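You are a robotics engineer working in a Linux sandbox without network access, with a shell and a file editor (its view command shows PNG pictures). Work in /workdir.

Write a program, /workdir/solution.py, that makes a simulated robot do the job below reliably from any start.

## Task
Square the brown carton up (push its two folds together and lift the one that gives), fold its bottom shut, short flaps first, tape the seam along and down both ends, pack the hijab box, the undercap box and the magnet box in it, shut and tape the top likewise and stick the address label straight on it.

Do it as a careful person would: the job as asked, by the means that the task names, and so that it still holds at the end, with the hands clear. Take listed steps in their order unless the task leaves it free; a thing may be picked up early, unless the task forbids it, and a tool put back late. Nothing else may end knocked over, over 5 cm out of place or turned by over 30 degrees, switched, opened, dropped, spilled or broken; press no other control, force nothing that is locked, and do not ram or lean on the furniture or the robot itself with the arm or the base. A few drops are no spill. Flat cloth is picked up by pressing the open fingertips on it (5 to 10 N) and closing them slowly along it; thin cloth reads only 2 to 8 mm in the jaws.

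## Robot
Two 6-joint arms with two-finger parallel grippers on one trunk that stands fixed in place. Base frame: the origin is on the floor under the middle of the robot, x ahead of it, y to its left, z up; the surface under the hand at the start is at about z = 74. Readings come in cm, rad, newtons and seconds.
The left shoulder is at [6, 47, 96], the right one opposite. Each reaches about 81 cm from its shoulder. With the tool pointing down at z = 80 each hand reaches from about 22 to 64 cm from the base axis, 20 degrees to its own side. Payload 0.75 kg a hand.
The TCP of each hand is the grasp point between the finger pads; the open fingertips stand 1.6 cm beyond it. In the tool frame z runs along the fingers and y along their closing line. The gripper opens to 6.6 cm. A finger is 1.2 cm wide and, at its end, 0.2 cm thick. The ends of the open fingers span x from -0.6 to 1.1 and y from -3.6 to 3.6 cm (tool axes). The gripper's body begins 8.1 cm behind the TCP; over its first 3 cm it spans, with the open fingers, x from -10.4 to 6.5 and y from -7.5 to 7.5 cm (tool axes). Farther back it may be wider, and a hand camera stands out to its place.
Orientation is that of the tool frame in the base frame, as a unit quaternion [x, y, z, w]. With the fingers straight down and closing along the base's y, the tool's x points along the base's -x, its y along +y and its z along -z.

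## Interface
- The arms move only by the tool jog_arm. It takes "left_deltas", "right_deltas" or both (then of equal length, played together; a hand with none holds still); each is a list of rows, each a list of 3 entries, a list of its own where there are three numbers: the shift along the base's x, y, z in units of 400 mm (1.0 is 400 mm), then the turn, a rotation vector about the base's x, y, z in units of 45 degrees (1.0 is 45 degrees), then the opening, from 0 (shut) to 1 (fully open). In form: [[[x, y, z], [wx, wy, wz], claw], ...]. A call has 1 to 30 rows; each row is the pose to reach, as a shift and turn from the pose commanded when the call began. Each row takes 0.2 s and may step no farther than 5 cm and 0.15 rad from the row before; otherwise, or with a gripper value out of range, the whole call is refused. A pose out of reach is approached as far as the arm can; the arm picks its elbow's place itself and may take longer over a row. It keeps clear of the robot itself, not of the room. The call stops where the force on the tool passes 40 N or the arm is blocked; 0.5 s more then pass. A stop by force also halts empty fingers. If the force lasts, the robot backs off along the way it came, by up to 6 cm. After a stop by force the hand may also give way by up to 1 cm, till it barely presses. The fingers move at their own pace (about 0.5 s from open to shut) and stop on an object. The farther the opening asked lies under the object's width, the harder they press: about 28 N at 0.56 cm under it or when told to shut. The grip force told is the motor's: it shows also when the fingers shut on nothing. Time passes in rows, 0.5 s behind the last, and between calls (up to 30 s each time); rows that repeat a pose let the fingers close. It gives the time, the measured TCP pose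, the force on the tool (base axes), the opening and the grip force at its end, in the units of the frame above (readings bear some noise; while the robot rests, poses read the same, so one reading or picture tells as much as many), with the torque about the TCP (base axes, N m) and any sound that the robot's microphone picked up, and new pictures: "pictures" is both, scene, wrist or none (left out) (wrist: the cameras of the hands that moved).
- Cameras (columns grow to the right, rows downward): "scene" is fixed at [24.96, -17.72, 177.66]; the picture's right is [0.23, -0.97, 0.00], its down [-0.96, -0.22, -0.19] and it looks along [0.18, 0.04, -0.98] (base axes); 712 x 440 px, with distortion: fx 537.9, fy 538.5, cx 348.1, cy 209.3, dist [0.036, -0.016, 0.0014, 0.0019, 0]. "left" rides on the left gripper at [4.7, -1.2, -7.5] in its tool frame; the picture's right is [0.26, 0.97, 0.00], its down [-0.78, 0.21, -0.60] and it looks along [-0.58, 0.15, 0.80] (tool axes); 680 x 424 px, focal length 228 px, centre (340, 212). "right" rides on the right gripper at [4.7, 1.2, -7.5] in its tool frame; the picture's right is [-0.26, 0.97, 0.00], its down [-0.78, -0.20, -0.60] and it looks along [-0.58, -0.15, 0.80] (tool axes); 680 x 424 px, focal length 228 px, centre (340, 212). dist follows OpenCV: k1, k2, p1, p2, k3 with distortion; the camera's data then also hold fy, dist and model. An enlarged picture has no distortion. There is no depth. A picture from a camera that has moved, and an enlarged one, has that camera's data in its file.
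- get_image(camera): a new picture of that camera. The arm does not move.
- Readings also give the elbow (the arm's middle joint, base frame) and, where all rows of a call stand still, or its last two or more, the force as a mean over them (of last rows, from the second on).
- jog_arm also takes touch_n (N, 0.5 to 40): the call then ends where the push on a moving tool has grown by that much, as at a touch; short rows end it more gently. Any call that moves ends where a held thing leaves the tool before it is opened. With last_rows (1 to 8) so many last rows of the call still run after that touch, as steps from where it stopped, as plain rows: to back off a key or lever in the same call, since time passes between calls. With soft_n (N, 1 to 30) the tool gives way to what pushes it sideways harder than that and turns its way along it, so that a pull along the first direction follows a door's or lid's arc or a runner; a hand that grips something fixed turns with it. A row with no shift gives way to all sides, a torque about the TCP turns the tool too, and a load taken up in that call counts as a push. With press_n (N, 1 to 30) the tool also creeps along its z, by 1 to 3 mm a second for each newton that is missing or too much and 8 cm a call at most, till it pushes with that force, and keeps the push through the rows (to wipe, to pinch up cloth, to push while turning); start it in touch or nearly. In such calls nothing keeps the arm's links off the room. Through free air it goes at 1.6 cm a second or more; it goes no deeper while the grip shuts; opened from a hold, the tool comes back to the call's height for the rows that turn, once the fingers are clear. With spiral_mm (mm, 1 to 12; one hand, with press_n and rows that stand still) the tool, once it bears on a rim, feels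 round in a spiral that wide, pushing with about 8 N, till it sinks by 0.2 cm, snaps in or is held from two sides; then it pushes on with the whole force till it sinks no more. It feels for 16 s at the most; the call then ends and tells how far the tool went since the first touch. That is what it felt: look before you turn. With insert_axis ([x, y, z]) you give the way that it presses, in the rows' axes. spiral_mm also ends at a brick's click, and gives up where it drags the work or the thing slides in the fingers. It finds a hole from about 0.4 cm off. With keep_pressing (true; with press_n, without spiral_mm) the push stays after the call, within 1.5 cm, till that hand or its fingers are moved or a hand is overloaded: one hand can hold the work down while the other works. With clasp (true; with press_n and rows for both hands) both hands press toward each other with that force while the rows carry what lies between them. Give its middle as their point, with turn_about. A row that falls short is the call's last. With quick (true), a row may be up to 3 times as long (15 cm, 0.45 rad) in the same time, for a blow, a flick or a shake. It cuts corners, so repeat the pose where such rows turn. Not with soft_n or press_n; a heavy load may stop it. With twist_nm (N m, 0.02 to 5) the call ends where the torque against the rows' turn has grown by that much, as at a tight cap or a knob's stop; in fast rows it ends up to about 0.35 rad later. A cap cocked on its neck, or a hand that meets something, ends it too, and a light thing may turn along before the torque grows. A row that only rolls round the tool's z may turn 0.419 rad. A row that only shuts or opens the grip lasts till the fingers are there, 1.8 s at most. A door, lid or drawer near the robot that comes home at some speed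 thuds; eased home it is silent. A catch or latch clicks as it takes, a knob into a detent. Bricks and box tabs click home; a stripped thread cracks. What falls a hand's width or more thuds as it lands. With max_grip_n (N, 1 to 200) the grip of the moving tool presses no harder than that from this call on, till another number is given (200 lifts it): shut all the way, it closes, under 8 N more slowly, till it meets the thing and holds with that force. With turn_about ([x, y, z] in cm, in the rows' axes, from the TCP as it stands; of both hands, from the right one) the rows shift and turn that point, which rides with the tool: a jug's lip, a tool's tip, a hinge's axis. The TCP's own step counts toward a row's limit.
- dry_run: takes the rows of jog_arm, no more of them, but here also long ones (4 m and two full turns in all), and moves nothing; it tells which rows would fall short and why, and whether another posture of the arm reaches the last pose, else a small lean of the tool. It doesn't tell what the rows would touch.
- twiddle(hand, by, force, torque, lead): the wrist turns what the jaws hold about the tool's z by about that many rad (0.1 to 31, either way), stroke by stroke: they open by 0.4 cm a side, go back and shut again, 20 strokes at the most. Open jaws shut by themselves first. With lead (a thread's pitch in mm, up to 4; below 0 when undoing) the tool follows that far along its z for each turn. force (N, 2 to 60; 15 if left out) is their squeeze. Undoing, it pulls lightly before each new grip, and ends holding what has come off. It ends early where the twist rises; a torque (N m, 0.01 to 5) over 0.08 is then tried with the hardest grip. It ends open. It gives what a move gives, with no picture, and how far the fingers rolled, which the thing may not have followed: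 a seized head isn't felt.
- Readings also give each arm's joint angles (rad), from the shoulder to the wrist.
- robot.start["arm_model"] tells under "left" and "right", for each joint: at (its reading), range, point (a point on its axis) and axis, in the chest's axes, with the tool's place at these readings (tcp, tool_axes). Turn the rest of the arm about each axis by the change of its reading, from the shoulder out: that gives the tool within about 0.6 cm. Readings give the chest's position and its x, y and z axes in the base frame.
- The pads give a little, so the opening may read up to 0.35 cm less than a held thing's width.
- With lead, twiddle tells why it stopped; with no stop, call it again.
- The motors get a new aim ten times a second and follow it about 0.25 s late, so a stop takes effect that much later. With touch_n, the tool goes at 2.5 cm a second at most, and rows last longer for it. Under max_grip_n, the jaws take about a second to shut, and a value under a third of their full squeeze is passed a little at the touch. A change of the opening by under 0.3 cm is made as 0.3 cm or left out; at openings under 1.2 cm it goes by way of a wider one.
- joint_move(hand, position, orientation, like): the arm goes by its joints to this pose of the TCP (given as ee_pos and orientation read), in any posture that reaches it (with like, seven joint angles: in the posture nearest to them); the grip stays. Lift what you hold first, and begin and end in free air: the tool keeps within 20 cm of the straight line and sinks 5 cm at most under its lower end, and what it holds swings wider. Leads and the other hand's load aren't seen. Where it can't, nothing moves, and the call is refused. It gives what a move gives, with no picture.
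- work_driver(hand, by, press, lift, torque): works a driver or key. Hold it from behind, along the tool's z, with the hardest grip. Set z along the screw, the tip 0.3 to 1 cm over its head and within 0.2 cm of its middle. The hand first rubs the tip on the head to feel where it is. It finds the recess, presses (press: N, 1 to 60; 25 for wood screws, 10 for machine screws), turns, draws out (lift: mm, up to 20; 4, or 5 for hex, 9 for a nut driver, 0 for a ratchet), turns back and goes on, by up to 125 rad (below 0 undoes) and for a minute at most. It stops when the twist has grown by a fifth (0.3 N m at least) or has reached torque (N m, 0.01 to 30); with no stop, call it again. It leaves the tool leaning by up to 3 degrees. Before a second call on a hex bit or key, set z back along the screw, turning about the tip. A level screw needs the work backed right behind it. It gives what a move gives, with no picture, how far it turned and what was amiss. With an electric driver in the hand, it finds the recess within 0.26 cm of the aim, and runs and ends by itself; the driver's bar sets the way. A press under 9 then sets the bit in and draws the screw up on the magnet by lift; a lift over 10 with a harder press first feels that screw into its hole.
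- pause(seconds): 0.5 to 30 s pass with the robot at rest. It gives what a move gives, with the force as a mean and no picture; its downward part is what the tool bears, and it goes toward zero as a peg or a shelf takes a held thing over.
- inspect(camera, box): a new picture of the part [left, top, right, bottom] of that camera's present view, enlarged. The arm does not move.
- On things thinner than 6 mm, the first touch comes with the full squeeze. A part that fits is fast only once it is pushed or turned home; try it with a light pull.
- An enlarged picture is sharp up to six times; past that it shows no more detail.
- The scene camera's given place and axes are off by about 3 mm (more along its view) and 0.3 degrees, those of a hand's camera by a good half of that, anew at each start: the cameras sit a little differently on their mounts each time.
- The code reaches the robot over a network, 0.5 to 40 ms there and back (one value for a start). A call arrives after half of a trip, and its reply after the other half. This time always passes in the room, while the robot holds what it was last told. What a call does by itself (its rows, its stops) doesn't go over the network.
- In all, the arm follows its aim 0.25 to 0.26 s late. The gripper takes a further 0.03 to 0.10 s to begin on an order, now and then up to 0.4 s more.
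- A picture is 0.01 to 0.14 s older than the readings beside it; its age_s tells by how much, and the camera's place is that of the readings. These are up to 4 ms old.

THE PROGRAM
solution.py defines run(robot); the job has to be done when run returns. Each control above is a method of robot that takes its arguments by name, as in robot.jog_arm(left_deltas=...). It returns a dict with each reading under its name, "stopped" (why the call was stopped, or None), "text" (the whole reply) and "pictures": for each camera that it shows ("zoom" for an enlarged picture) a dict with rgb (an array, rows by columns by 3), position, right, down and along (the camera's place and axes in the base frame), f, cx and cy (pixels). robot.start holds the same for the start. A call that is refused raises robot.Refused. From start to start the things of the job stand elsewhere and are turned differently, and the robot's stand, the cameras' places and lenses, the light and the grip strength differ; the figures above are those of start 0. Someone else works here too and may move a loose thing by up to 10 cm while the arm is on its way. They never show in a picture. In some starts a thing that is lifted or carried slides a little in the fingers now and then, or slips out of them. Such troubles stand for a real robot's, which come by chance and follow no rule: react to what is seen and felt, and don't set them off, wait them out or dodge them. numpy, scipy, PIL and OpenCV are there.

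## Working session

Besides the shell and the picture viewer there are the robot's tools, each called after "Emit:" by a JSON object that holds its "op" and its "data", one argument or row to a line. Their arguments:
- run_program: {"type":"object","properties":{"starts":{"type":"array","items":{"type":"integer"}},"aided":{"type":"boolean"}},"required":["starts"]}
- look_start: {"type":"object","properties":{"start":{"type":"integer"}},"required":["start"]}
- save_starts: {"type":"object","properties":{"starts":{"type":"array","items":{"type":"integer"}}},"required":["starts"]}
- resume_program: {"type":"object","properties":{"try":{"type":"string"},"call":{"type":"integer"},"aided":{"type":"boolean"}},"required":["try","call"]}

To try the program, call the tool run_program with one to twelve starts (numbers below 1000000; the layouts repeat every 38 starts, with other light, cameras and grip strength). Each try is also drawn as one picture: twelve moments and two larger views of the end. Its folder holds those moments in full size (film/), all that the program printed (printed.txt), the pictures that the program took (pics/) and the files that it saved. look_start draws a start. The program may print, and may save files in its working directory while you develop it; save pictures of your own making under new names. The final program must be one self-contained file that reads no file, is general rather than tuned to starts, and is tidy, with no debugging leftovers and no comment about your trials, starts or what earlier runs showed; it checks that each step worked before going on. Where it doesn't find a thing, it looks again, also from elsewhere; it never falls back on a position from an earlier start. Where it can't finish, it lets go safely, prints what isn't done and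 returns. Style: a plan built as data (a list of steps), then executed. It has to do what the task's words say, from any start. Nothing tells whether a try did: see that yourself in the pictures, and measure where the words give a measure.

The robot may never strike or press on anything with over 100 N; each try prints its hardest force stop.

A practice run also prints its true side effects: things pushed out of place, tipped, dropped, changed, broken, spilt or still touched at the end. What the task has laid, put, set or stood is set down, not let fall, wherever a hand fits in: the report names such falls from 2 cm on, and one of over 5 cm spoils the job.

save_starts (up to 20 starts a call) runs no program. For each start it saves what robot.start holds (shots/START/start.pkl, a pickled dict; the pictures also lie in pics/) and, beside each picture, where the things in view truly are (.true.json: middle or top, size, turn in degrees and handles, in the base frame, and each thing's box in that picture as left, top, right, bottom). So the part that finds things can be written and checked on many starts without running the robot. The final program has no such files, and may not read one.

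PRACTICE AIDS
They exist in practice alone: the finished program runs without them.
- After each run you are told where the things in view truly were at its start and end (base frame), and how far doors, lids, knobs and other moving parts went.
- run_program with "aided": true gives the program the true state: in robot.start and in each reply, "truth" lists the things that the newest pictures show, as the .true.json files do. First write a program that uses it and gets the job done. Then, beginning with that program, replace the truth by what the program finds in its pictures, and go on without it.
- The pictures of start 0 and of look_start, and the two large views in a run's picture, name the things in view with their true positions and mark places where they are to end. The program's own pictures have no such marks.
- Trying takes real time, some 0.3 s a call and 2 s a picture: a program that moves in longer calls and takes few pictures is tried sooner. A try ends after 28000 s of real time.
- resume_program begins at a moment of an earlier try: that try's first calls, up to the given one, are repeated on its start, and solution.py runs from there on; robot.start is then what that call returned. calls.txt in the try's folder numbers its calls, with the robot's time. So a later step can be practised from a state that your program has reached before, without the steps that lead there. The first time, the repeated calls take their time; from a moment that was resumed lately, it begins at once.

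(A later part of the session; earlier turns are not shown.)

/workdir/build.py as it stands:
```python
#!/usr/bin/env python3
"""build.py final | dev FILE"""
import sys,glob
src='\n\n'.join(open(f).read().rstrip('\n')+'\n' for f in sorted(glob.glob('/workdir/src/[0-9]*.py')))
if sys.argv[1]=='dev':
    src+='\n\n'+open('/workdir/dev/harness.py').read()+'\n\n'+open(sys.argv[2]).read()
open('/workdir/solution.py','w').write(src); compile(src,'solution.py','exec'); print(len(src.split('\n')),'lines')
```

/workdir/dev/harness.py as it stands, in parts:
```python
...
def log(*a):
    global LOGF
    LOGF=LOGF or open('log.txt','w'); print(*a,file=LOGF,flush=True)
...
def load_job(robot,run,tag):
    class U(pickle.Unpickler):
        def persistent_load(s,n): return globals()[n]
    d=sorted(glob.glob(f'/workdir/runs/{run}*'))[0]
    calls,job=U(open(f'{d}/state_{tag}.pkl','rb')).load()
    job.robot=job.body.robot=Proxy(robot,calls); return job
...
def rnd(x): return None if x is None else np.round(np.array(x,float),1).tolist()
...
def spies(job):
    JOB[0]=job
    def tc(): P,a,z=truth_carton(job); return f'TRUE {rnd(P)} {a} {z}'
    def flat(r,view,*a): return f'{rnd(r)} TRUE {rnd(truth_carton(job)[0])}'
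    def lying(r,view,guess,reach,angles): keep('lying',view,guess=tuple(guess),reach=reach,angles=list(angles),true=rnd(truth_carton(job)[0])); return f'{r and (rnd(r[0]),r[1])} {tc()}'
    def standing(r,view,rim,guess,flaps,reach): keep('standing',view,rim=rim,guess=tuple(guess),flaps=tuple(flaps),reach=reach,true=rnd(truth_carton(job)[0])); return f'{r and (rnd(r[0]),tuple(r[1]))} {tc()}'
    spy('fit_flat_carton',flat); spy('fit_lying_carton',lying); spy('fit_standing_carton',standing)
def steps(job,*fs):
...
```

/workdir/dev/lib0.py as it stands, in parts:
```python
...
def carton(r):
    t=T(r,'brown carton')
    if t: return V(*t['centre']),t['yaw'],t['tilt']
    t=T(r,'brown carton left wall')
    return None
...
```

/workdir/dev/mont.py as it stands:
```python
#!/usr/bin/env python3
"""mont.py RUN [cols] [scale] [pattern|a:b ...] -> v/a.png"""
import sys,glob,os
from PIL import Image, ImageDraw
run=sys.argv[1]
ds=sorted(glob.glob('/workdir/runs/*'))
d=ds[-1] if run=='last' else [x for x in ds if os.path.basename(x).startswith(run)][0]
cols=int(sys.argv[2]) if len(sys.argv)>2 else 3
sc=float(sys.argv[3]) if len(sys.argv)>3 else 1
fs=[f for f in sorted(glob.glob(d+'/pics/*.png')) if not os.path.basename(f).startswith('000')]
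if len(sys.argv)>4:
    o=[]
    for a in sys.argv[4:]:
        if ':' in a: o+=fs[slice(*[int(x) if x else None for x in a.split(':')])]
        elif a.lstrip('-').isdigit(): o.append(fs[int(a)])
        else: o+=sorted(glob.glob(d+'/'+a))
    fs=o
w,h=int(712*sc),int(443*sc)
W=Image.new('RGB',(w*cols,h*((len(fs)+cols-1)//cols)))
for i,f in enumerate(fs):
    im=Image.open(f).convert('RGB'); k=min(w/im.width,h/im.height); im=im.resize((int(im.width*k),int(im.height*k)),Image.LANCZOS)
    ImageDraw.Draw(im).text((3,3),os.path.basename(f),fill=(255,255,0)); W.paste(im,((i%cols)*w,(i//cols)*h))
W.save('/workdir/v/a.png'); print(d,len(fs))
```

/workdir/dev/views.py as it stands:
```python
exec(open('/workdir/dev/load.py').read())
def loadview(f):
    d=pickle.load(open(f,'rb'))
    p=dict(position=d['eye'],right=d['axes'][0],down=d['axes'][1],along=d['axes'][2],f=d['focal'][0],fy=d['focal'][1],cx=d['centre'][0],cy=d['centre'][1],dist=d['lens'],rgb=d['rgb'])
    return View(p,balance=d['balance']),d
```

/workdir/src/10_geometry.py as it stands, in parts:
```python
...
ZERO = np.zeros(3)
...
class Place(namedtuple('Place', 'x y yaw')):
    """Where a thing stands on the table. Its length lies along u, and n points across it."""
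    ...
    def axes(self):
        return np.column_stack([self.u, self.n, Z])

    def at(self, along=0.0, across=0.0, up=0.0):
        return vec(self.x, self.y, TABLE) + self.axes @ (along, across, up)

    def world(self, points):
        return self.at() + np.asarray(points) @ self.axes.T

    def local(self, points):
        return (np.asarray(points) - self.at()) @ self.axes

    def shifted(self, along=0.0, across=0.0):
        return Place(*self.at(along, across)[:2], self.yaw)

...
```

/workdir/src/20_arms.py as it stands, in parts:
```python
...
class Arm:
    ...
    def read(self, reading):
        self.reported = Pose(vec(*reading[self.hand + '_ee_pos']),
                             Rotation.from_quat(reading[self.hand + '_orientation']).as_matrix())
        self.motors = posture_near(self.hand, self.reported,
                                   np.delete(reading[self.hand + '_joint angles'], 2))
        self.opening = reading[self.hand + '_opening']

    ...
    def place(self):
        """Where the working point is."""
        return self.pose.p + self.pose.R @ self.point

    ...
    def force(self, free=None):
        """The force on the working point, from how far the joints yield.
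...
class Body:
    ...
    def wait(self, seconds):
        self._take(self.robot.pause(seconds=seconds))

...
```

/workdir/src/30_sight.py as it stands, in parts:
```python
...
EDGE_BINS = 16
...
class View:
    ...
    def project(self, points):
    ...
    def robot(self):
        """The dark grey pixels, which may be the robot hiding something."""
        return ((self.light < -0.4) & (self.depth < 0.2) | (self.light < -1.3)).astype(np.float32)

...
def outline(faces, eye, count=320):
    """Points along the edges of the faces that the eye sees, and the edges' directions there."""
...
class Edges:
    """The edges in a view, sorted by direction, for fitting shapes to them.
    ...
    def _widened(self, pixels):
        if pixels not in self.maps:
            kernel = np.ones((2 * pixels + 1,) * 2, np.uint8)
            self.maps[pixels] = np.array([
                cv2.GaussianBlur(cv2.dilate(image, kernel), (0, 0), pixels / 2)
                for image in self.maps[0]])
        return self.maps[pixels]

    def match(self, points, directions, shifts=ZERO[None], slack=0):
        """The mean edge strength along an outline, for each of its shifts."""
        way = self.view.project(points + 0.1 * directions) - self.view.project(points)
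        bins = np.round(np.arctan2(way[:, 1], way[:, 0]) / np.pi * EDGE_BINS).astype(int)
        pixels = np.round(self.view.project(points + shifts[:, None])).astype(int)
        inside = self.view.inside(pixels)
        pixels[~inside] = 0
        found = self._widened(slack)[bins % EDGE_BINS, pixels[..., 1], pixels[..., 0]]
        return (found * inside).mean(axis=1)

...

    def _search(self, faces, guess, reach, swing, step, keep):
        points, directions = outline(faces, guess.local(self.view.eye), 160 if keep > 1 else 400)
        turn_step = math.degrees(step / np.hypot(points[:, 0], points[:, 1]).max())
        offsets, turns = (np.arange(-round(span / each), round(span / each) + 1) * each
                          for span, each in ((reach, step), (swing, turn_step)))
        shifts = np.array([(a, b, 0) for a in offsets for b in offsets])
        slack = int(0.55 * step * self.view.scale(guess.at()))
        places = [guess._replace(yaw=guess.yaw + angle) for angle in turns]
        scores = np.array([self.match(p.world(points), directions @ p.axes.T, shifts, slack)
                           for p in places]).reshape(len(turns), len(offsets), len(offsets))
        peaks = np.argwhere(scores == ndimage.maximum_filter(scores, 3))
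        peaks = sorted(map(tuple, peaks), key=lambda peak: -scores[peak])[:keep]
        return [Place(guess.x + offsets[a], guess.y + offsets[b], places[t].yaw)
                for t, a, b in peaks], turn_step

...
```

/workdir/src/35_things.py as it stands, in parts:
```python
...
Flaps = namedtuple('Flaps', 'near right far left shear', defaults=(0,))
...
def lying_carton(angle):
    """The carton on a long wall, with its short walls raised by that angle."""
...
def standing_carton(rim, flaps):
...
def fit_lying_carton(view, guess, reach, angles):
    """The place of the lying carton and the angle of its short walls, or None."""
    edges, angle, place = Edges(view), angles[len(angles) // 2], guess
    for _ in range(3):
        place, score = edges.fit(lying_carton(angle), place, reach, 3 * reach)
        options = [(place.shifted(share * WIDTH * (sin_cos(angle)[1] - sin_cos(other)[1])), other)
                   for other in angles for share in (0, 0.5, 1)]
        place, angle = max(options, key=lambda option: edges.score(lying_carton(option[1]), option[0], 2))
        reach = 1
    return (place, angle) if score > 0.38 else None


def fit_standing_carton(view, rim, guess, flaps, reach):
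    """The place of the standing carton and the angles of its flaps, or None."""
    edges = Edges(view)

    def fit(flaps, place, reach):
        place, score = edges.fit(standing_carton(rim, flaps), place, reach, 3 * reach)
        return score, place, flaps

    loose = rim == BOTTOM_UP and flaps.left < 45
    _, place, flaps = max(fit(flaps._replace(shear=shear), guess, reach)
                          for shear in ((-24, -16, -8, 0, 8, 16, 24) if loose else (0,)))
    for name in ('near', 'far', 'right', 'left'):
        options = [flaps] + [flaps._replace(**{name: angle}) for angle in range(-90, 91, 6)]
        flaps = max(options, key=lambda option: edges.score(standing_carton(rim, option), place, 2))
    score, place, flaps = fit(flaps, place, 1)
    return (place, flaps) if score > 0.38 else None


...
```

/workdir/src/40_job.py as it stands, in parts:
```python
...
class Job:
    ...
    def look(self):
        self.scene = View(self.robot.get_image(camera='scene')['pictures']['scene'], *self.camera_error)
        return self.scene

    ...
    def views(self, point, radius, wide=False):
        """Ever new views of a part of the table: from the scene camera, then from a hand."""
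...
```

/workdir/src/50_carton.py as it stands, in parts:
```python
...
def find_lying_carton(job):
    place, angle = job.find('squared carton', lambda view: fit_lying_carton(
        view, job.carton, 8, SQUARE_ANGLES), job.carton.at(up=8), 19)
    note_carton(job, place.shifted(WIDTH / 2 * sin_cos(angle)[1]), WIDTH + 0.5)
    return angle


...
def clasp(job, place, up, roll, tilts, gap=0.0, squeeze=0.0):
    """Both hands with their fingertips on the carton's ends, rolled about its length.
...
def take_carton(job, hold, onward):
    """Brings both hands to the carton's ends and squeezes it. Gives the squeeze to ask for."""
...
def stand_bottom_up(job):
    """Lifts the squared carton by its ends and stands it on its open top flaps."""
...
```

View /workdir/v/a.png

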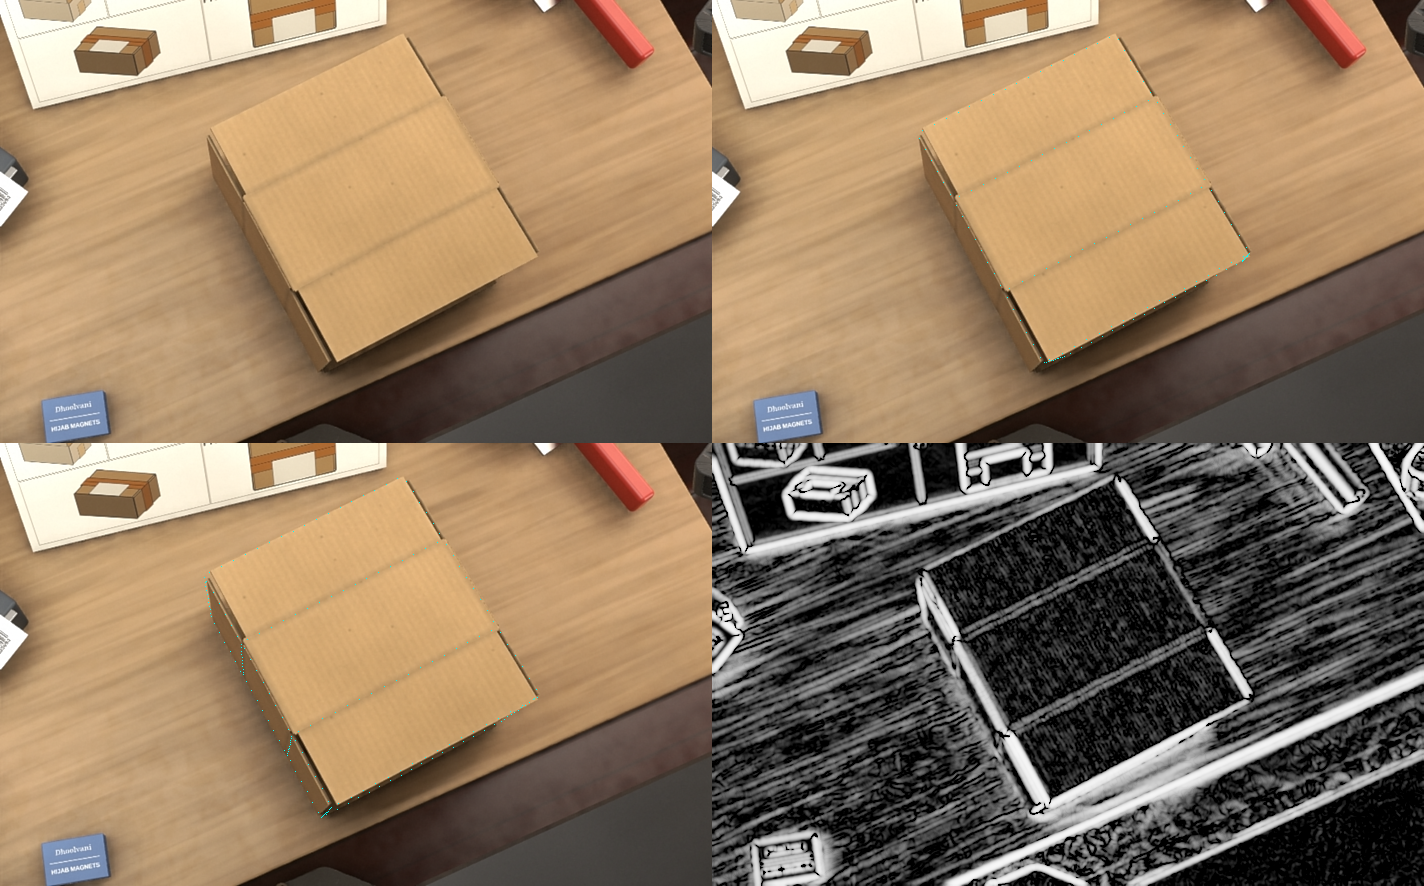

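```bash
cd /workdir; python - <<'E'
p='src/30_sight.py'; s=open(p).read()
old=s[s.index("    def match(self, points"):s.index("    def _search(self")]
new='''    def _strengths(self, points, directions, shifts, slack):
        way = self.view.project(points + 0.1 * directions) - self.view.project(points)
        bins = np.round(np.arctan2(way[:, 1], way[:, 0]) / np.pi * EDGE_BINS).astype(int)
        pixels = np.round(self.view.project(points + shifts[:, None])).astype(int)
        inside = self.view.inside(pixels)
        pixels[~inside] = 0
        return self._widened(slack)[bins % EDGE_BINS, pixels[..., 1], pixels[..., 0]] * inside

    def match(self, points, directions, shifts=ZERO[None], slack=0):
        """The mean edge strength along an outline, for each of its shifts."""
        return self._strengths(points, directions, shifts, slack).mean(axis=1)

    def score(self, faces, place, slack=1):
        points, directions = outline(faces, place.local(self.view.eye))
        return float(self.match(place.world(points), directions @ place.axes.T, slack=slack)[0])

    def evidence(self, faces, place):
        """The length of the edges that a shape explains, less that of those it claims in vain."""
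        points, directions = outline(faces, place.local(self.view.eye), 1200)
        points, scale = place.world(points), self.view.scale(place.at())
        found = self._strengths(points, directions @ place.axes.T, ZERO[None], round(0.15 * scale))[0]
        pixels = self.view.project(points)
        neighbours = spatial.cKDTree(pixels).query_ball_point(pixels, 0.5 * scale, return_length=True)
        return float(((found - 0.35) * self.view.inside(pixels) / neighbours).sum())

'''
s=s.replace(old,new); open(p,'w').write(s)
p='src/35_things.py'; s=open(p).read()
s=s.replace("edges.score(lying_carton(option[1]), option[0], 2)","edges.evidence(lying_carton(option[1]), option[0])")
s=s.replace("edges.score(standing_carton(rim, option), place, 2)","edges.evidence(standing_carton(rim, option), place)")
open(p,'w').write(s)
E
cat > dev/t41.py <<'E'
exec(open('/workdir/dev/views.py').read())
import time
def ang(d): return {''.join(w[0] for w in t['name'][13:].split()):round(t['now']) for t in d['truth'] if t['name'].startswith('brown') and 'now' in t and abs(t['now'])>1}
for f in sorted(glob.glob('runs/*/views/*lying*')):
    v,d=loadview(f); t=time.time(); r=fit_lying_carton(v,Place(*d['guess']),d['reach'],d['angles'])
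    print(f[5:8],r and (np.round(r[0],1),r[1],round(Edges(v).evidence(lying_carton(r[1]),r[0]))),d['true'],ang(d),round(time.time()-t,1))
for f in sorted(glob.glob('runs/*/views/*standing*')):
    v,d=loadview(f); t=time.time(); r=fit_standing_carton(v,d['rim'],Place(*d['guess']),Flaps(*d['flaps']),d['reach'])
    print(f[5:8],r and (np.round(r[0],1),tuple(r[1])),d['true'],ang(d),round(time.time()-t,1))
E
python dev/t41.py
```

```text
073 (array([ 40.8, -11.9, -88.3]), 46, 44) [40.5, -12.4, -88.0] {'lw': 49, 'bw': 131} 2.5
073 (array([ 37.6, -14. , -89.6]), 99, 0) [41.3, -41.5, -75.0] {'rw': 91, 'bw': 89, 'ftf': 1, 'lw': 91} 3.9
074 (array([ 40.8, -12.3, -89. ]), 50, 45) [40.6, -12.6, -89.0] {'lw': 50, 'rw': 50, 'bw': 130} 2.7
074 (array([ 37.7, -14.9, -89.5]), 99, 0) [42.4, -43.1, -76.0] {'rw': 83, 'bw': 97, 'lw': 83} 3.7
075 (array([ 41. , -11.7, -88.8]), 46, 42) [40.8, -12.2, -89.0] {'lw': 49, 'rw': 49, 'bw': 131} 2.5
076 (array([ 41. , -12.2, -89.8]), 50, 49) [40.8, -12.5, -89.0] {'lw': 50, 'bw': 130} 2.4
077 (array([ 41.6, -11.6, -90.2]), 46, 50) [41.4, -12.0, -90.0] {'lw': 48, 'bw': 132} 2.4
077 (array([ 41.5, -15.9, -89. ]), 93, 60) [41.3, -16.0, -89.0] {'rw': 93, 'bw': 87} 3.6
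080 (array([ 41. , -10.7, -88. ]), 50, 46) [40.8, -10.9, -87.0] {'lw': 50, 'bw': 130} 2.0
080 (array([ 41.5, -13.1, -86.7]), 93, 58) [41.2, -13.1, -86.0] {'rw': 93, 'bw': 87} 2.7
077 (array([ 39.3,  -6.7, -52.9]), (6, 0, 0, 0, 16)) [38.5, -5.2, -53.0] {'fbf': 1, 'rw': 74} 10.8
077 (array([ 40.5,  -8.8, -56.4]), (0, 84, 0, 84, 0)) [40.4, -8.6, -55.0] {'fbf': -1, 'rbf': 82, 'rw': 88, 'lbf': 75, 'ftf': 1} 1.9
```

```bash
cd /workdir; python - <<'E'
p='src/35_things.py'; s=open(p).read()
s=s.replace("""        place, score = edges.fit(lying_carton(angle), place, reach, 3 * reach)
""","""        place, _ = edges.fit(lying_carton(angle), place, reach, 3 * reach)
""")
s=s.replace("return (place, angle) if score > 0.38 else None","return (place, angle) if edges.evidence(lying_carton(angle), place) > 18 else None")
s=s.replace("""    score, place, flaps = fit(flaps, place, 1)
    return (place, flaps) if score > 0.38 else None""","""    evidence, place, flaps = fit(flaps, place, 1)
    return (place, flaps) if evidence > 14 else None""")
s=s.replace("""        place, score = edges.fit(standing_carton(rim, flaps), place, reach, 3 * reach)
        return score, place, flaps""","""        faces = standing_carton(rim, flaps)
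        place, _ = edges.fit(faces, place, reach, 3 * reach)
        return edges.evidence(faces, place), place, flaps""")
open(p,'w').write(s)
E
cat > dev/r5.py <<'E'
def after_square(job):
    log(find_lying_carton(job))
def run(robot):
    job=load_job(robot,'080','fail'); spies(job)
    job.carton=Place(41,-13,-88)
    steps(job,after_square,stand_bottom_up,fold_short_flaps,fold_long_flaps,take_gun,run_tape,put_gun_back)
E
python build.py dev dev/r5.py; tail -3 runs/080*/calls.txt; grep saved runs/080*/log.txt
```

```text
2285 lines
133 240.7 s jog_arm
134 242.8 s jog_arm
135 242.9 s inspect
== saved 95 call 95 t=146
== saved fail call 135 t=243
```

Emit:
{"op": "resume_program", "data": {
  "try": "080_start22",
  "call": 135,
  "aided": true
}}

```text
start 22: the program ran to its end; ended at 325 s after 30 calls; force stops 0; side effects: swap carton front bottom is still touched; picture: runs/081_start22/film.png
truly, at the start (base frame, cm): brown carton middle [38.6, -7.2, 74.2], turned -85.0 degrees; hijab box middle [48.9, 30.0, 75.9], turned -92.0 degrees; brown carton inside top [34.2, -7.5, 81.8], turned -85.0 degrees; undercap box middle [47.6, 11.6, 75.7], turned 17.0 degrees; magnet box middle [34.1, 22.8, 75.3], turned -104.0 degrees; address label middle [60.0, 24.3, 81.5], turned -60.0 degrees; rung bracket middle [38.3, 40.5, 76.1], turned -90.0 degrees; brown carton left bottom flap middle [29.9, -4.4, 74.8], turned to 0.0 degrees (shut 90.0, open 0.0); brown carton front bottom flap middle [29.8, -7.9, 74.2], turned to 0.0 degrees (shut 90.0, open 0.0); rung bracket middle [44.1, 40.5, 76.1], turned -86.0 degrees; brown carton left wall middle [38.4, -3.7, 74.8], turned to 2.0 degrees (shut 90.0, open 0.0); rung bracket middle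 [32.5, 40.5, 76.1], turned -94.0 degrees; rung bracket middle [49.9, 40.5, 76.1], turned -94.0 degrees; brown carton back bottom flap middle [31.0, -22.8, 75.1], turned to 0.0 degrees (shut 90.0, open 0.0); brown carton back wall middle [39.9, -22.1, 75.1], turned to 178.0 degrees (shut 90.0, open 0.0); rung middle [46.5, 45.7, 75.9], turned 0.0 degrees
truly, at the end (base frame, cm): brown carton middle [30.8, 13.8, 80.2], turned -63.0 degrees; hijab box middle [49.7, 34.2, 75.9], turned -163.0 degrees; undercap box middle [33.8, 34.2, 75.7], turned 47.0 degrees; address label middle [60.0, 24.3, 81.5], turned -60.0 degrees; brown carton left wall middle [29.4, 16.6, 91.0], turned to 69.4 degrees (shut 90.0, open 0.0); brown carton back wall middle [36.4, 2.8, 89.3], turned to 110.6 degrees (shut 90.0, open 0.0); brown carton left top flap middle [37.0, 20.4, 91.0], turned to 1.4 degrees (shut 90.0, open 0.0); brown carton left bottom flap middle [21.8, 12.7, 91.0], turned to -0.0 degrees (shut 90.0, open 0.0); brown carton back top flap middle [44.3, 6.9, 89.3], turned to 0.0 degrees (shut 90.0, open 0.0); brown carton back bottom flap middle [28.5, -1.2, 89.3], turned to 0.0 degrees (shut 90.0, open 0.0); brown carton front top flap middle [38.7, 17.8, 80.3], turned to 1.2 degrees (shut 90.0, open 0.0); brown carton front bottom flap middle [22.9, 9.8, 80.3], turned to 1.0 degrees (shut 90.0, open 0.0); brown carton right bottom flap middle [30.2, -3.8, 78.5], turned to 0.0 degrees (shut 90.0, open 0.0)
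truly, parts that move: brown carton left bottom flap turns from 90 (shut) to 0 (open) degrees: 0 at the start, 0 to 0 on the way, -0 at the end; brown carton front bottom flap turns from 90 (shut) to 0 (open) degrees: 0 at the start, 0 to 1 on the way, 1 at the end; brown carton left wall turns from 90 (shut) to 0 (open) degrees: 2 at the start, 2 to 135 on the way, 69.4 at the end; brown carton back bottom flap turns from 90 (shut) to 0 (open) degrees: 0 at the start, 0 to 0 on the way, 0 at the end; brown carton back wall turns from 90 (shut) to 0 (open) degrees: 178 at the start, 45 to 178 on the way, 110.6 at the end; brown carton right bottom flap turns from 90 (shut) to 0 (open) degrees: -0 at the start, -0 to -0 on the way, 0 at the end; brown carton left top flap turns from 90 (shut) to 0 (open) degrees: 0 at the start, 0 to 1.4 on the way, 1.4 at the end; brown carton front top flap turns from 90 (shut) to 0 (open) degrees: 0 at the start, 0 to 2.7 on the way, 1.2 at the end
FAILED fold_short_flaps Trouble('the carton is not to be seen')
```

```bash
cd /workdir; ./lg
```

```text
/workdir/runs/081_start22
>> after_square call 135 t=243
   fit_lying_carton ([41.5, -13.1, -86.7], 93) TRUE [41.2, -13.1, -86.0] {'rbf': 0, 'bbf': 0, 'rw': 93, 'bw': 87, 'rtf': 0, 'btf': 0} (74.2, 0) 2.8s
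93
>> stand_bottom_up call 136 t=243
   fit_standing_carton ([41.4, -1.5, -63.0], (-84, 24, 60, 0, 0)) TRUE [39.1, -3.5, -62.0] {'rbf': 0, 'bbf': 0, 'rw': 91, 'ltf': 0} (74.2, 0) 13.4s
>> fold_short_flaps call 152 t=281
   fit_standing_carton None TRUE [37.5, 17.2, -63.0] {'ltf': 1, 'lw': 69, 'lbf': 0, 'ftf': 1, 'btf': 0} (80.2, 34) 2.2s
   fit_standing_carton None TRUE [37.5, 17.2, -63.0] {'lw': 69, 'bw': 111, 'ltf': 1, 'lbf': 0, 'btf': 0, 'bbf': 0, 'ftf': 1, 'fbf': 1, 'rbf': 0} (80.2, 34) 3.9s
solution.py", line 2263, in steps
    try: f(job)
         ~^^^^^
  File "solution.py", line 1577, in fold_short_flaps
    find_carton(job, SHORT_FOLDED)
    ~~~~~~~~~~~^^^^^^^^^^^^^^^^^^^
  File "solution.py", line 1300, in find_carton
    place, job.flaps = job.find('carton', lambda view: fit_standing_carton(
                       ~~~~~~~~^^^^^^^^^^^^^^^^^^^^^^^^^^^^^^^^^^^^^^^^^^^^
        view, job.rim, job.carton, flaps, reach), job.carton.at(up=job.rim - 3), 18)
        ^^^^^^^^^^^^^^^^^^^^^^^^^^^^^^^^^^^^^^^^^^^^^^^^^^^^^^^^^^^^^^^^^^^^^^^^^^^^
  File "solution.py", line 1102, in find
    raise Trouble(f'the {name} is not to be seen')
<run_path>.Trouble: the carton is not to be seen
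```

View /workdir/runs/081_start22/film.png

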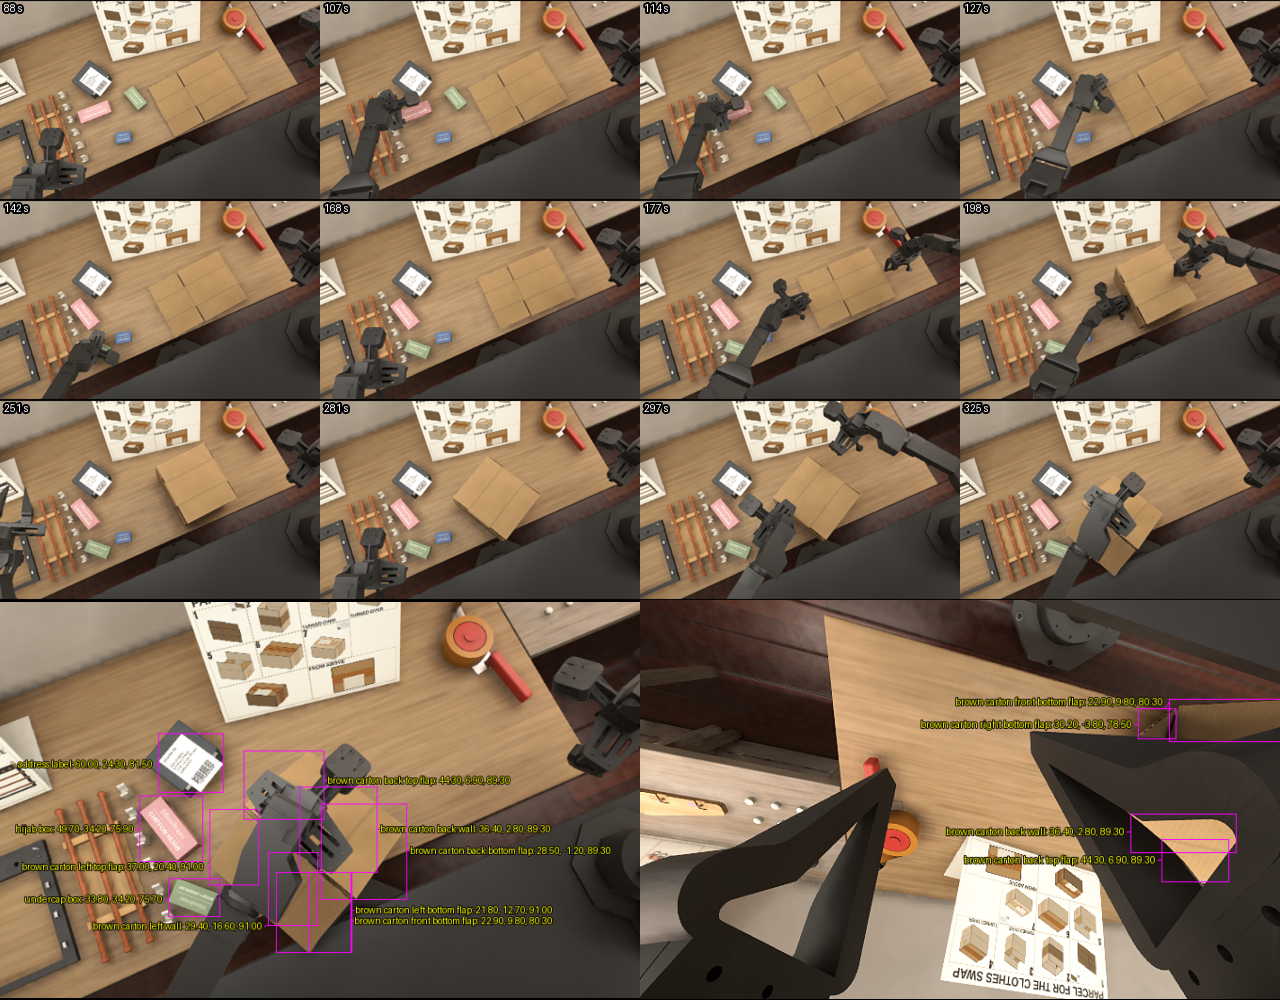

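```bash
cd /workdir; sed -n '/^def clasp/,/^def flat_points/p;/^def take_carton/,/^def fold_short/p' runs/077*/solution.py | head -90; cat runs/081*/calls.txt | tail -32 | head -18
```

```text
def clasp(job, place, up, roll, tilt, skew=0, gap=0.0, squeeze=0.0):
    """Both hands with their fingertips on the carton's ends, rolled about its length.

    Tilt raises the wrists while the fingers lie level, and skew swings them while they are upright.
    """
    def pose(side):
        way, (sin, cos) = side * place.u, sin_cos(roll)
        R = turn(-place.u, roll) @ lean(way, 90 - tilt * cos - side * skew * sin)
        return tip_at(place.at(up=up) - (END + 0.05 + gap) * way, R, 0.6, squeeze * way)

    return each_side(job, pose)


def flat_points(place):
def take_carton(job, hold, onward):
    """Brings both hands to the carton's ends and squeezes it. Gives the squeeze to ask for."""
    body, wanted = job.body, 7.0
    path = [lifted(hold(gap=5), 16), lifted(hold(gap=3), 2), hold(gap=2)]
    body.travel(path + onward)
    body.move(path[1:])
    body.settle(job.left, job.right)
    body.move([hold()], speed=1)
    squeeze = wanted
    for _ in range(4):
        body.move([hold(squeeze=squeeze)], speed=1)
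        missing = wanted - (job.right.force() - job.left.force()) @ job.carton.u / 2
        squeeze = float(np.clip(squeeze + 1.1 * missing, 0, wanted + 6))
        if abs(missing) < 1:
            return squeeze
    body.move(path[::-1], speed=2)
    raise Trouble('the hands do not get hold of the carton')


def set_carton_down(job, hold, squeeze):
    job.body.move([lifted(hold(squeeze=squeeze), 2)], speed=1.5)
    job.body.move([hold(squeeze=squeeze), hold(), hold(gap=3)], speed=1)
    job.body.move([lifted(hold(gap=5), 18)], speed=3)


def stand_bottom_up(job):
    """Lifts the squared carton by its ends and stands it on its open top flaps."""
    start, goal = job.carton, standing_place(job)
    over = goal._replace(yaw=start.yaw)

    def carry(squeeze):
        return ([clasp(job, place, 17, 0, 8, squeeze=squeeze) for place in (start, over)]
                + [clasp(job, over, 17, roll, 8, squeeze=squeeze) for roll in range(10, 91, 10)]
                + [clasp(job, over.toward(goal, share), 17, 90, 8, 20 * share, squeeze=squeeze)
                   for share in np.linspace(0.1, 1, 10)])

    squeeze = take_carton(job, partial(clasp, job, start.shifted(0, -1), 8.0, 0, 8), carry(0))
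    job.body.move(carry(squeeze), speed=2)
    set_carton_down(job, partial(clasp, job, goal, TUBE + 0.6, 90, 8, 20), squeeze)
    job.rim, job.flaps = BOTTOM_UP, OPEN
    note_carton(job, goal, 2 * TUBE)
    find_carton(job)


def turn_over(job):
    """Lifts the carton by its ends and turns it from its top flaps onto its taped bottom."""
    find_carton(job)
    start, goal = job.carton, standing_place(job)

    def carry(squeeze):
        return [clasp(job, start.toward(goal, 1 - roll / 180), 17.5, roll, 20, 10, squeeze=squeeze)
                for roll in range(180, -1, -10)]

    squeeze = take_carton(job, partial(clasp, job, start, 11.6, 180, 20), carry(0))
    job.body.move(carry(squeeze), speed=2)
    set_carton_down(job, partial(clasp, job, goal, 5.0, 0, 20), squeeze)
    job.rim, job.flaps = UPRIGHT, OPEN
    note_carton(job, goal, UPRIGHT + FLAP)
    find_carton(job)


def fold_short_flaps(job, angle=147):
134 242.8 s jog_arm
135 242.9 s inspect
136 242.9 s inspect
137 249.1 s jog_arm
138 250.6 s joint_move
139 254.2 s jog_arm
140 255.7 s jog_arm
141 256.4 s jog_arm
142 257.4 s jog_arm
143 258.5 s jog_arm
144 264.1 s jog_arm
145 267.4 s jog_arm
146 268.3 s jog_arm
147 270.6 s jog_arm
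148 272.6 s jog_arm
149 275.4 s jog_arm
150 276.7 s joint_move
151 281.0 s jog_arm
```

```bash
cd /workdir; cat >> dev/harness.py <<'E'

def walls(job):
    return {''.join(w[0] for w in (t['name'][13:] or 'f w').split()):(rnd(t['centre']),round(t.get('yaw',0)),round(t.get('tilt',0)),round(t.get('now',0))) for t in job.robot.newest if t['name'].startswith('brown') and 'centre' in t and ('wall' in t['name'] or t['name']=='brown carton')}
def chop(job,fn,n=3):
    m=job.body.move
    def move(w,**k):
        r=True
        for i in range(0,len(w),n):
            r=m(w[i:i+n],**k); fn()
            if not r: break
        return r
    job.body.move=move
def nosweep(job):
    s=job.body._sweep
    def sweep_(*a):
        m=job.body.__dict__.pop('move',None); s(*a)
        if m: job.body.move=m
    job.body._sweep=sweep_
E
cat > dev/r5.py <<'E'
def run(robot):
    job=load_job(robot,'081','136'); spies(job)
    def fn():
        job.look(); log(job.robot.calls,[rnd(a.place()) for a in job.body.arms],[rnd(a.force()) for a in job.body.arms],walls(job))
    chop(job,fn); nosweep(job)
    try: stand_bottom_up(job)
    except Trouble as e: log(e)
E
python build.py dev dev/r5.py
```

```text
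2304 lines
```

Emit:
{"op": "resume_program", "data": {
  "try": "081_start22",
  "call": 136,
  "aided": true
}}

```text
start 22: the program ran to its end; ended at 282 s after 35 calls; force stops 0; side effects: none; picture: runs/082_start22/film.png
truly, at the start (base frame, cm): brown carton middle [38.6, -7.2, 74.2], turned -85.0 degrees; hijab box middle [48.9, 30.0, 75.9], turned -92.0 degrees; brown carton inside top [34.2, -7.5, 81.8], turned -85.0 degrees; undercap box middle [47.6, 11.6, 75.7], turned 17.0 degrees; magnet box middle [34.1, 22.8, 75.3], turned -104.0 degrees; address label middle [60.0, 24.3, 81.5], turned -60.0 degrees; rung bracket middle [38.3, 40.5, 76.1], turned -90.0 degrees; brown carton left bottom flap middle [29.9, -4.4, 74.8], turned to 0.0 degrees (shut 90.0, open 0.0); brown carton front bottom flap middle [29.8, -7.9, 74.2], turned to 0.0 degrees (shut 90.0, open 0.0); rung bracket middle [44.1, 40.5, 76.1], turned -86.0 degrees; brown carton left wall middle [38.4, -3.7, 74.8], turned to 2.0 degrees (shut 90.0, open 0.0); rung bracket middle [32.5, 40.5, 76.1], turned -94.0 degrees; rung bracket middle [49.9, 40.5, 76.1], turned -94.0 degrees; brown carton back bottom flap middle [31.0, -22.8, 75.1], turned to 0.0 degrees (shut 90.0, open 0.0); brown carton back wall middle [39.9, -22.1, 75.1], turned to 178.0 degrees (shut 90.0, open 0.0); rung middle [46.5, 45.7, 75.9], turned 0.0 degrees
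truly, at the end (base frame, cm): brown carton middle [38.8, -3.5, 74.2], turned -62.0 degrees; hijab box middle [49.7, 34.2, 75.9], turned -163.0 degrees; brown carton inside top [34.9, -5.6, 81.8], turned -62.0 degrees; undercap box middle [33.8, 34.2, 75.7], turned 47.0 degrees; magnet box middle [34.1, 22.8, 75.3], turned -104.0 degrees; address label middle [60.0, 24.3, 81.5], turned -60.0 degrees; rung bracket middle [32.5, 40.5, 76.1], turned -94.0 degrees; brown carton right bottom flap middle [36.5, -17.2, 81.9], turned to 0.0 degrees (shut 90.0, open 0.0); rung bracket middle [38.3, 40.5, 76.1], turned -90.0 degrees; brown carton back bottom flap middle [30.7, -7.3, 89.5], turned to 0.0 degrees (shut 90.0, open 0.0); rung bracket middle [44.1, 40.5, 76.1], turned -86.0 degrees; rung middle [46.5, 45.7, 75.9], turned 0.0 degrees; brown carton right wall middle [44.0, -13.2, 81.9], turned to 91.8 degrees (shut 90.0, open 0.0); rung bracket middle [49.9, 40.5, 76.1], turned -94.0 degrees; brown carton left top flap middle [40.9, 10.6, 81.9], turned to -0.0 degrees (shut 90.0, open 0.0); rung middle [46.5, 50.5, 75.9], turned 0.0 degrees
truly, parts that move: brown carton left bottom flap turns from 90 (shut) to 0 (open) degrees: 0 at the start, 0 to 0 on the way, -0 at the end; brown carton front bottom flap turns from 90 (shut) to 0 (open) degrees: 0 at the start, 0 to 0.8 on the way, 0.7 at the end; brown carton left wall turns from 90 (shut) to 0 (open) degrees: 2 at the start, 2 to 127.6 on the way, 91.8 at the end; brown carton back bottom flap turns from 90 (shut) to 0 (open) degrees: 0 at the start, 0 to 0 on the way, 0 at the end; brown carton back wall turns from 90 (shut) to 0 (open) degrees: 178 at the start, 52.4 to 178 on the way, 88.2 at the end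; brown carton right bottom flap turns from 90 (shut) to 0 (open) degrees: 0 at the start, 0 to 0 on the way, 0 at the end; brown carton right wall turns from 90 (shut) to 0 (open) degrees: 92.6 at the start, 91.8 to 127.6 on the way, 91.8 at the end; brown carton right top flap turns from 90 (shut) to 0 (open) degrees: 0 at the start, 0 to 0 on the way, 0 at the end
```

```bash
cd /workdir; ./lg "" 300; python dev/mont.py last 5 0.45
```

```text
/workdir/runs/082_start22
141 [[39.6, 0.7, 81.7], [40.8, -26.0, 82.0]] [[2.1, -4.5, -3.1], [0.4, 0.2, -0.7]] {'fw': ([41.2, -13.1, 74.2], -86, 0, 0), 'rw': ([41.9, -23.9, 81.9], 0, 0, 93), 'lw': ([40.5, -1.6, 81.9], 0, 0, 93), 'bw': ([41.2, -12.4, 89.5], 0, 0, 87)}
143 [[39.7, 0.5, 81.9], [41.4, -26.1, 82.0]] [[1.9, -4.4, -3.0], [0.5, 0.1, -0.9]] {'fw': ([41.2, -13.1, 74.2], -86, 0, 0), 'rw': ([41.9, -23.9, 81.9], 0, 0, 93), 'lw': ([40.5, -1.6, 81.9], 0, 0, 93), 'bw': ([41.2, -12.4, 89.5], 0, 0, 87)}
145 [[40.2, -1.1, 81.9], [41.5, -24.2, 81.9]] [[0.2, 0.0, -0.9], [0.7, -0.5, -1.1]] {'fw': ([41.2, -12.8, 74.2], -86, 0, 0), 'lw': ([40.4, -1.4, 81.9], 0, 0, 92), 'rw': ([42.0, -23.7, 81.9], 0, 0, 92), 'bw': ([41.2, -12.2, 89.5], 0, 0, 88)}
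147 [[40.4, -1.1, 81.9], [41.7, -24.2, 82.2]] [[0.6, 5.7, -0.7], [1.3, -7.3, 0.1]] {'fw': ([41.2, -12.9, 74.2], -86, 0, 0), 'lw': ([40.3, -1.4, 81.9], 0, 0, 92), 'rw': ([42.1, -23.7, 81.9], 0, 0, 92), 'bw': ([41.2, -12.2, 89.5], 0, 0, 88)}
149 [[36.9, 6.4, 91.6], [37.9, -14.3, 91.1]] [[0.1, 1.2, -0.9], [0.4, -1.7, -0.5]] {'fw': ([36.1, -6.1, 81.9], -93, 22, 0), 'lw': ([38.4, 6.4, 92.0], 0, 0, 120), 'rw': ([37.5, -15.1, 86.2], 0, 0, 120), 'bw': ([39.8, -2.6, 96.3], 0, 0, 60)}
151 [[36.8, 6.5, 91.5], [38.0, -14.1, 91.2]] [[0.1, 1.1, -0.6], [0.4, -0.9, -0.6]] {'fw': ([34.3, -5.9, 82.3], -97, 30, 0), 'lw': ([38.8, 6.4, 92.1], 0, 0, 121), 'rw': ([36.1, -14.9, 86.1], 0, 0, 121), 'bw': ([40.6, -2.5, 95.8], 0, 0, 59)}
153 [[36.7, 6.5, 91.5], [37.8, -14.1, 91.0]] [[-0.1, 1.3, -0.4], [0.3, -1.3, -0.7]] {'fw': ([35.6, -4.7, 81.4], -101, 27, 0), 'lw': ([39.6, 6.1, 92.8], 0, 0, 120), 'rw': ([35.8, -14.2, 84.6], 0, 0, 120), 'bw': ([39.8, -3.4, 96.1], 0, 0, 60)}
155 [[36.2, 6.5, 91.2], [38.1, -13.9, 90.8]] [[0.4, 0.5, -1.2], [0.6, -0.3, -1.4]] {'fw': ([36.0, -4.4, 81.1], -101, 28, 0), 'lw': ([39.7, 6.0, 93.2], 0, 0, 121), 'rw': ([35.7, -13.9, 84.0], 0, 0, 121), 'bw': ([39.4, -3.5, 96.1], 0, 0, 59)}
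157 [[35.0, 6.6, 91.3], [39.5, -13.3, 90.7]] [[-0.3, 1.9, -0.7], [0.6, -0.8, -0.7]] {'fw': ([36.4, -4.0, 81.1], -94, 29, 0), 'lw': ([38.5, 6.6, 93.4], 0, 0, 121), 'rw': ([37.3, -13.5, 83.8], 0, 0, 121), 'bw': ([39.3, -3.0, 96.1], 0, 0, 59)}
159 [[33.9, 6.3, 91.4], [41.1, -12.6, 90.5]] [[-1.3, 3.5, -0.8], [0.9, -1.8, -0.8]] {'fw': ([36.9, -3.9, 81.1], -85, 29, 0), 'lw': ([37.3, 6.7, 93.6], 0, 0, 122), 'rw': ([39.1, -13.1, 83.6], 0, 0, 122), 'bw': ([39.4, -2.5, 96.1], 0, 0, 58)}
161 [[33.0, 5.6, 91.4], [42.5, -11.5, 90.2]] [[-1.9, 4.5, -0.6], [0.7, -2.2, -0.4]] {'fw': ([37.8, -4.1, 81.0], -77, 30, 0), 'lw': ([36.3, 6.6, 93.8], 0, 0, 126), 'rw': ([40.8, -12.5, 83.2], 0, 0, 126), 'bw': ([39.3, -1.9, 96.0], 0, 0, 54)}
163 [[33.0, 5.6, 90.0], [42.4, -11.4, 88.8]] [[-1.0, 2.2, -0.4], [0.6, -2.0, -0.0]] {'fw': ([39.0, -3.6, 79.8], -74, 31, 0), 'lw': ([36.1, 6.4, 93.1], 0, 0, 128), 'rw': ([41.5, -12.1, 81.8], 0, 0, 128), 'bw': ([38.6, -2.1, 95.0], 0, 0, 52)}
165 [[29.8, 7.7, 87.6], [46.6, -15.5, 87.1]] [[-0.7, 1.7, -1.4], [0.5, 0.5, -1.2]] {'fw': ([38.8, -3.5, 74.2], -62, 0, 0), 'rw': ([44.0, -13.2, 81.9], 0, 0, 92), 'lw': ([33.4, 6.5, 81.9], 0, 0, 92), 'bw': ([38.6, -3.1, 89.5], 0, 0, 88)}
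167 [[28.6, 9.2, 105.5], [47.9, -16.9, 104.3]] [[-1.5, 2.9, 0.4], [-0.0, 0.6, -0.5]] {'fw': ([38.8, -3.5, 74.2], -62, 0, 0), 'bw': ([38.6, -3.1, 89.5], 0, 0, 88), 'rw': ([44.0, -13.2, 81.9], 0, 0, 92), 'lw': ([33.4, 6.5, 81.9], 0, 0, 92)}
   fit_standing_carton ([41.0, -1.4, -62.9], (-90, 24, 60, 0, 0)) TRUE None {'rbf': 0, 'bbf': 0, 'rw': 92, 'ltf': 0, 'bw': 88} None 16.9s
/workdir/runs/082_start22 16
```

View /workdir/v/a.png

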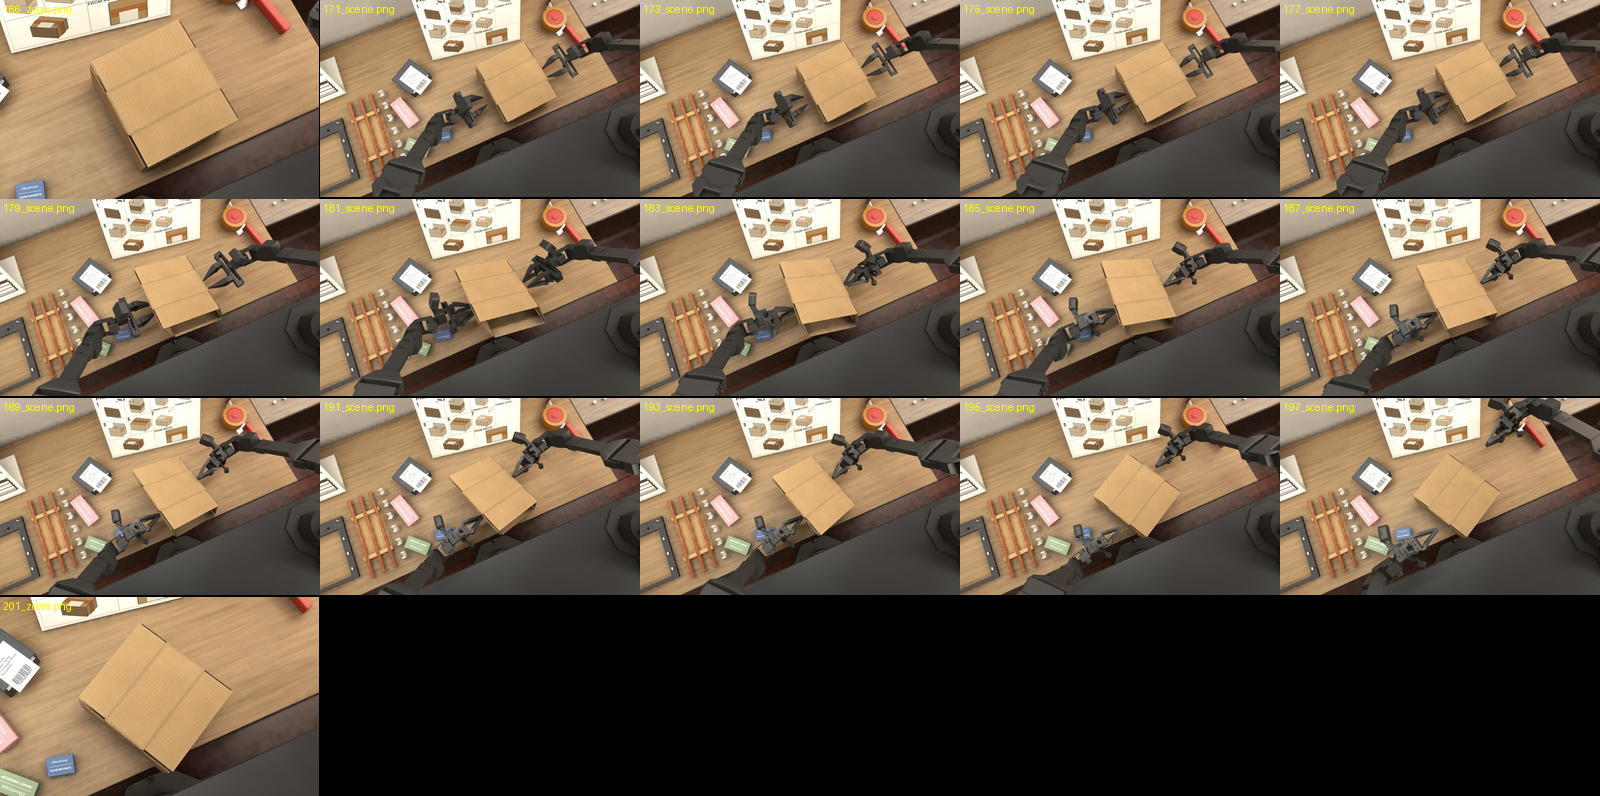

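```bash
cd /workdir; cat > dev/r5.py <<'E'
def run(robot):
    job=load_job(robot,'081','136'); spies(job)
    def fn():
        job.look(); w=walls(job); log(job.robot.calls,round(job.robot.time,1),[rnd(a.place()) for a in job.body.arms],[rnd(a.force()) for a in job.body.arms],w.get('lw'),w.get('rw'))
    start=job.carton.shifted(0,-1)
    sq=take_carton(job,partial(clasp,job,start,8.0,0,(22,22)),[clasp(job,start,17,0,(15,15))]); log(sq); fn()
    job.body.wait(5); fn()
    for up in (8.5,9,9.5,10,11,12,12,12,12,14,16):
        job.body.move([clasp(job,start,up,0,(22,22),squeeze=sq)],speed=2); fn()
E
python build.py dev dev/r5.py
```

```text
2306 lines
```

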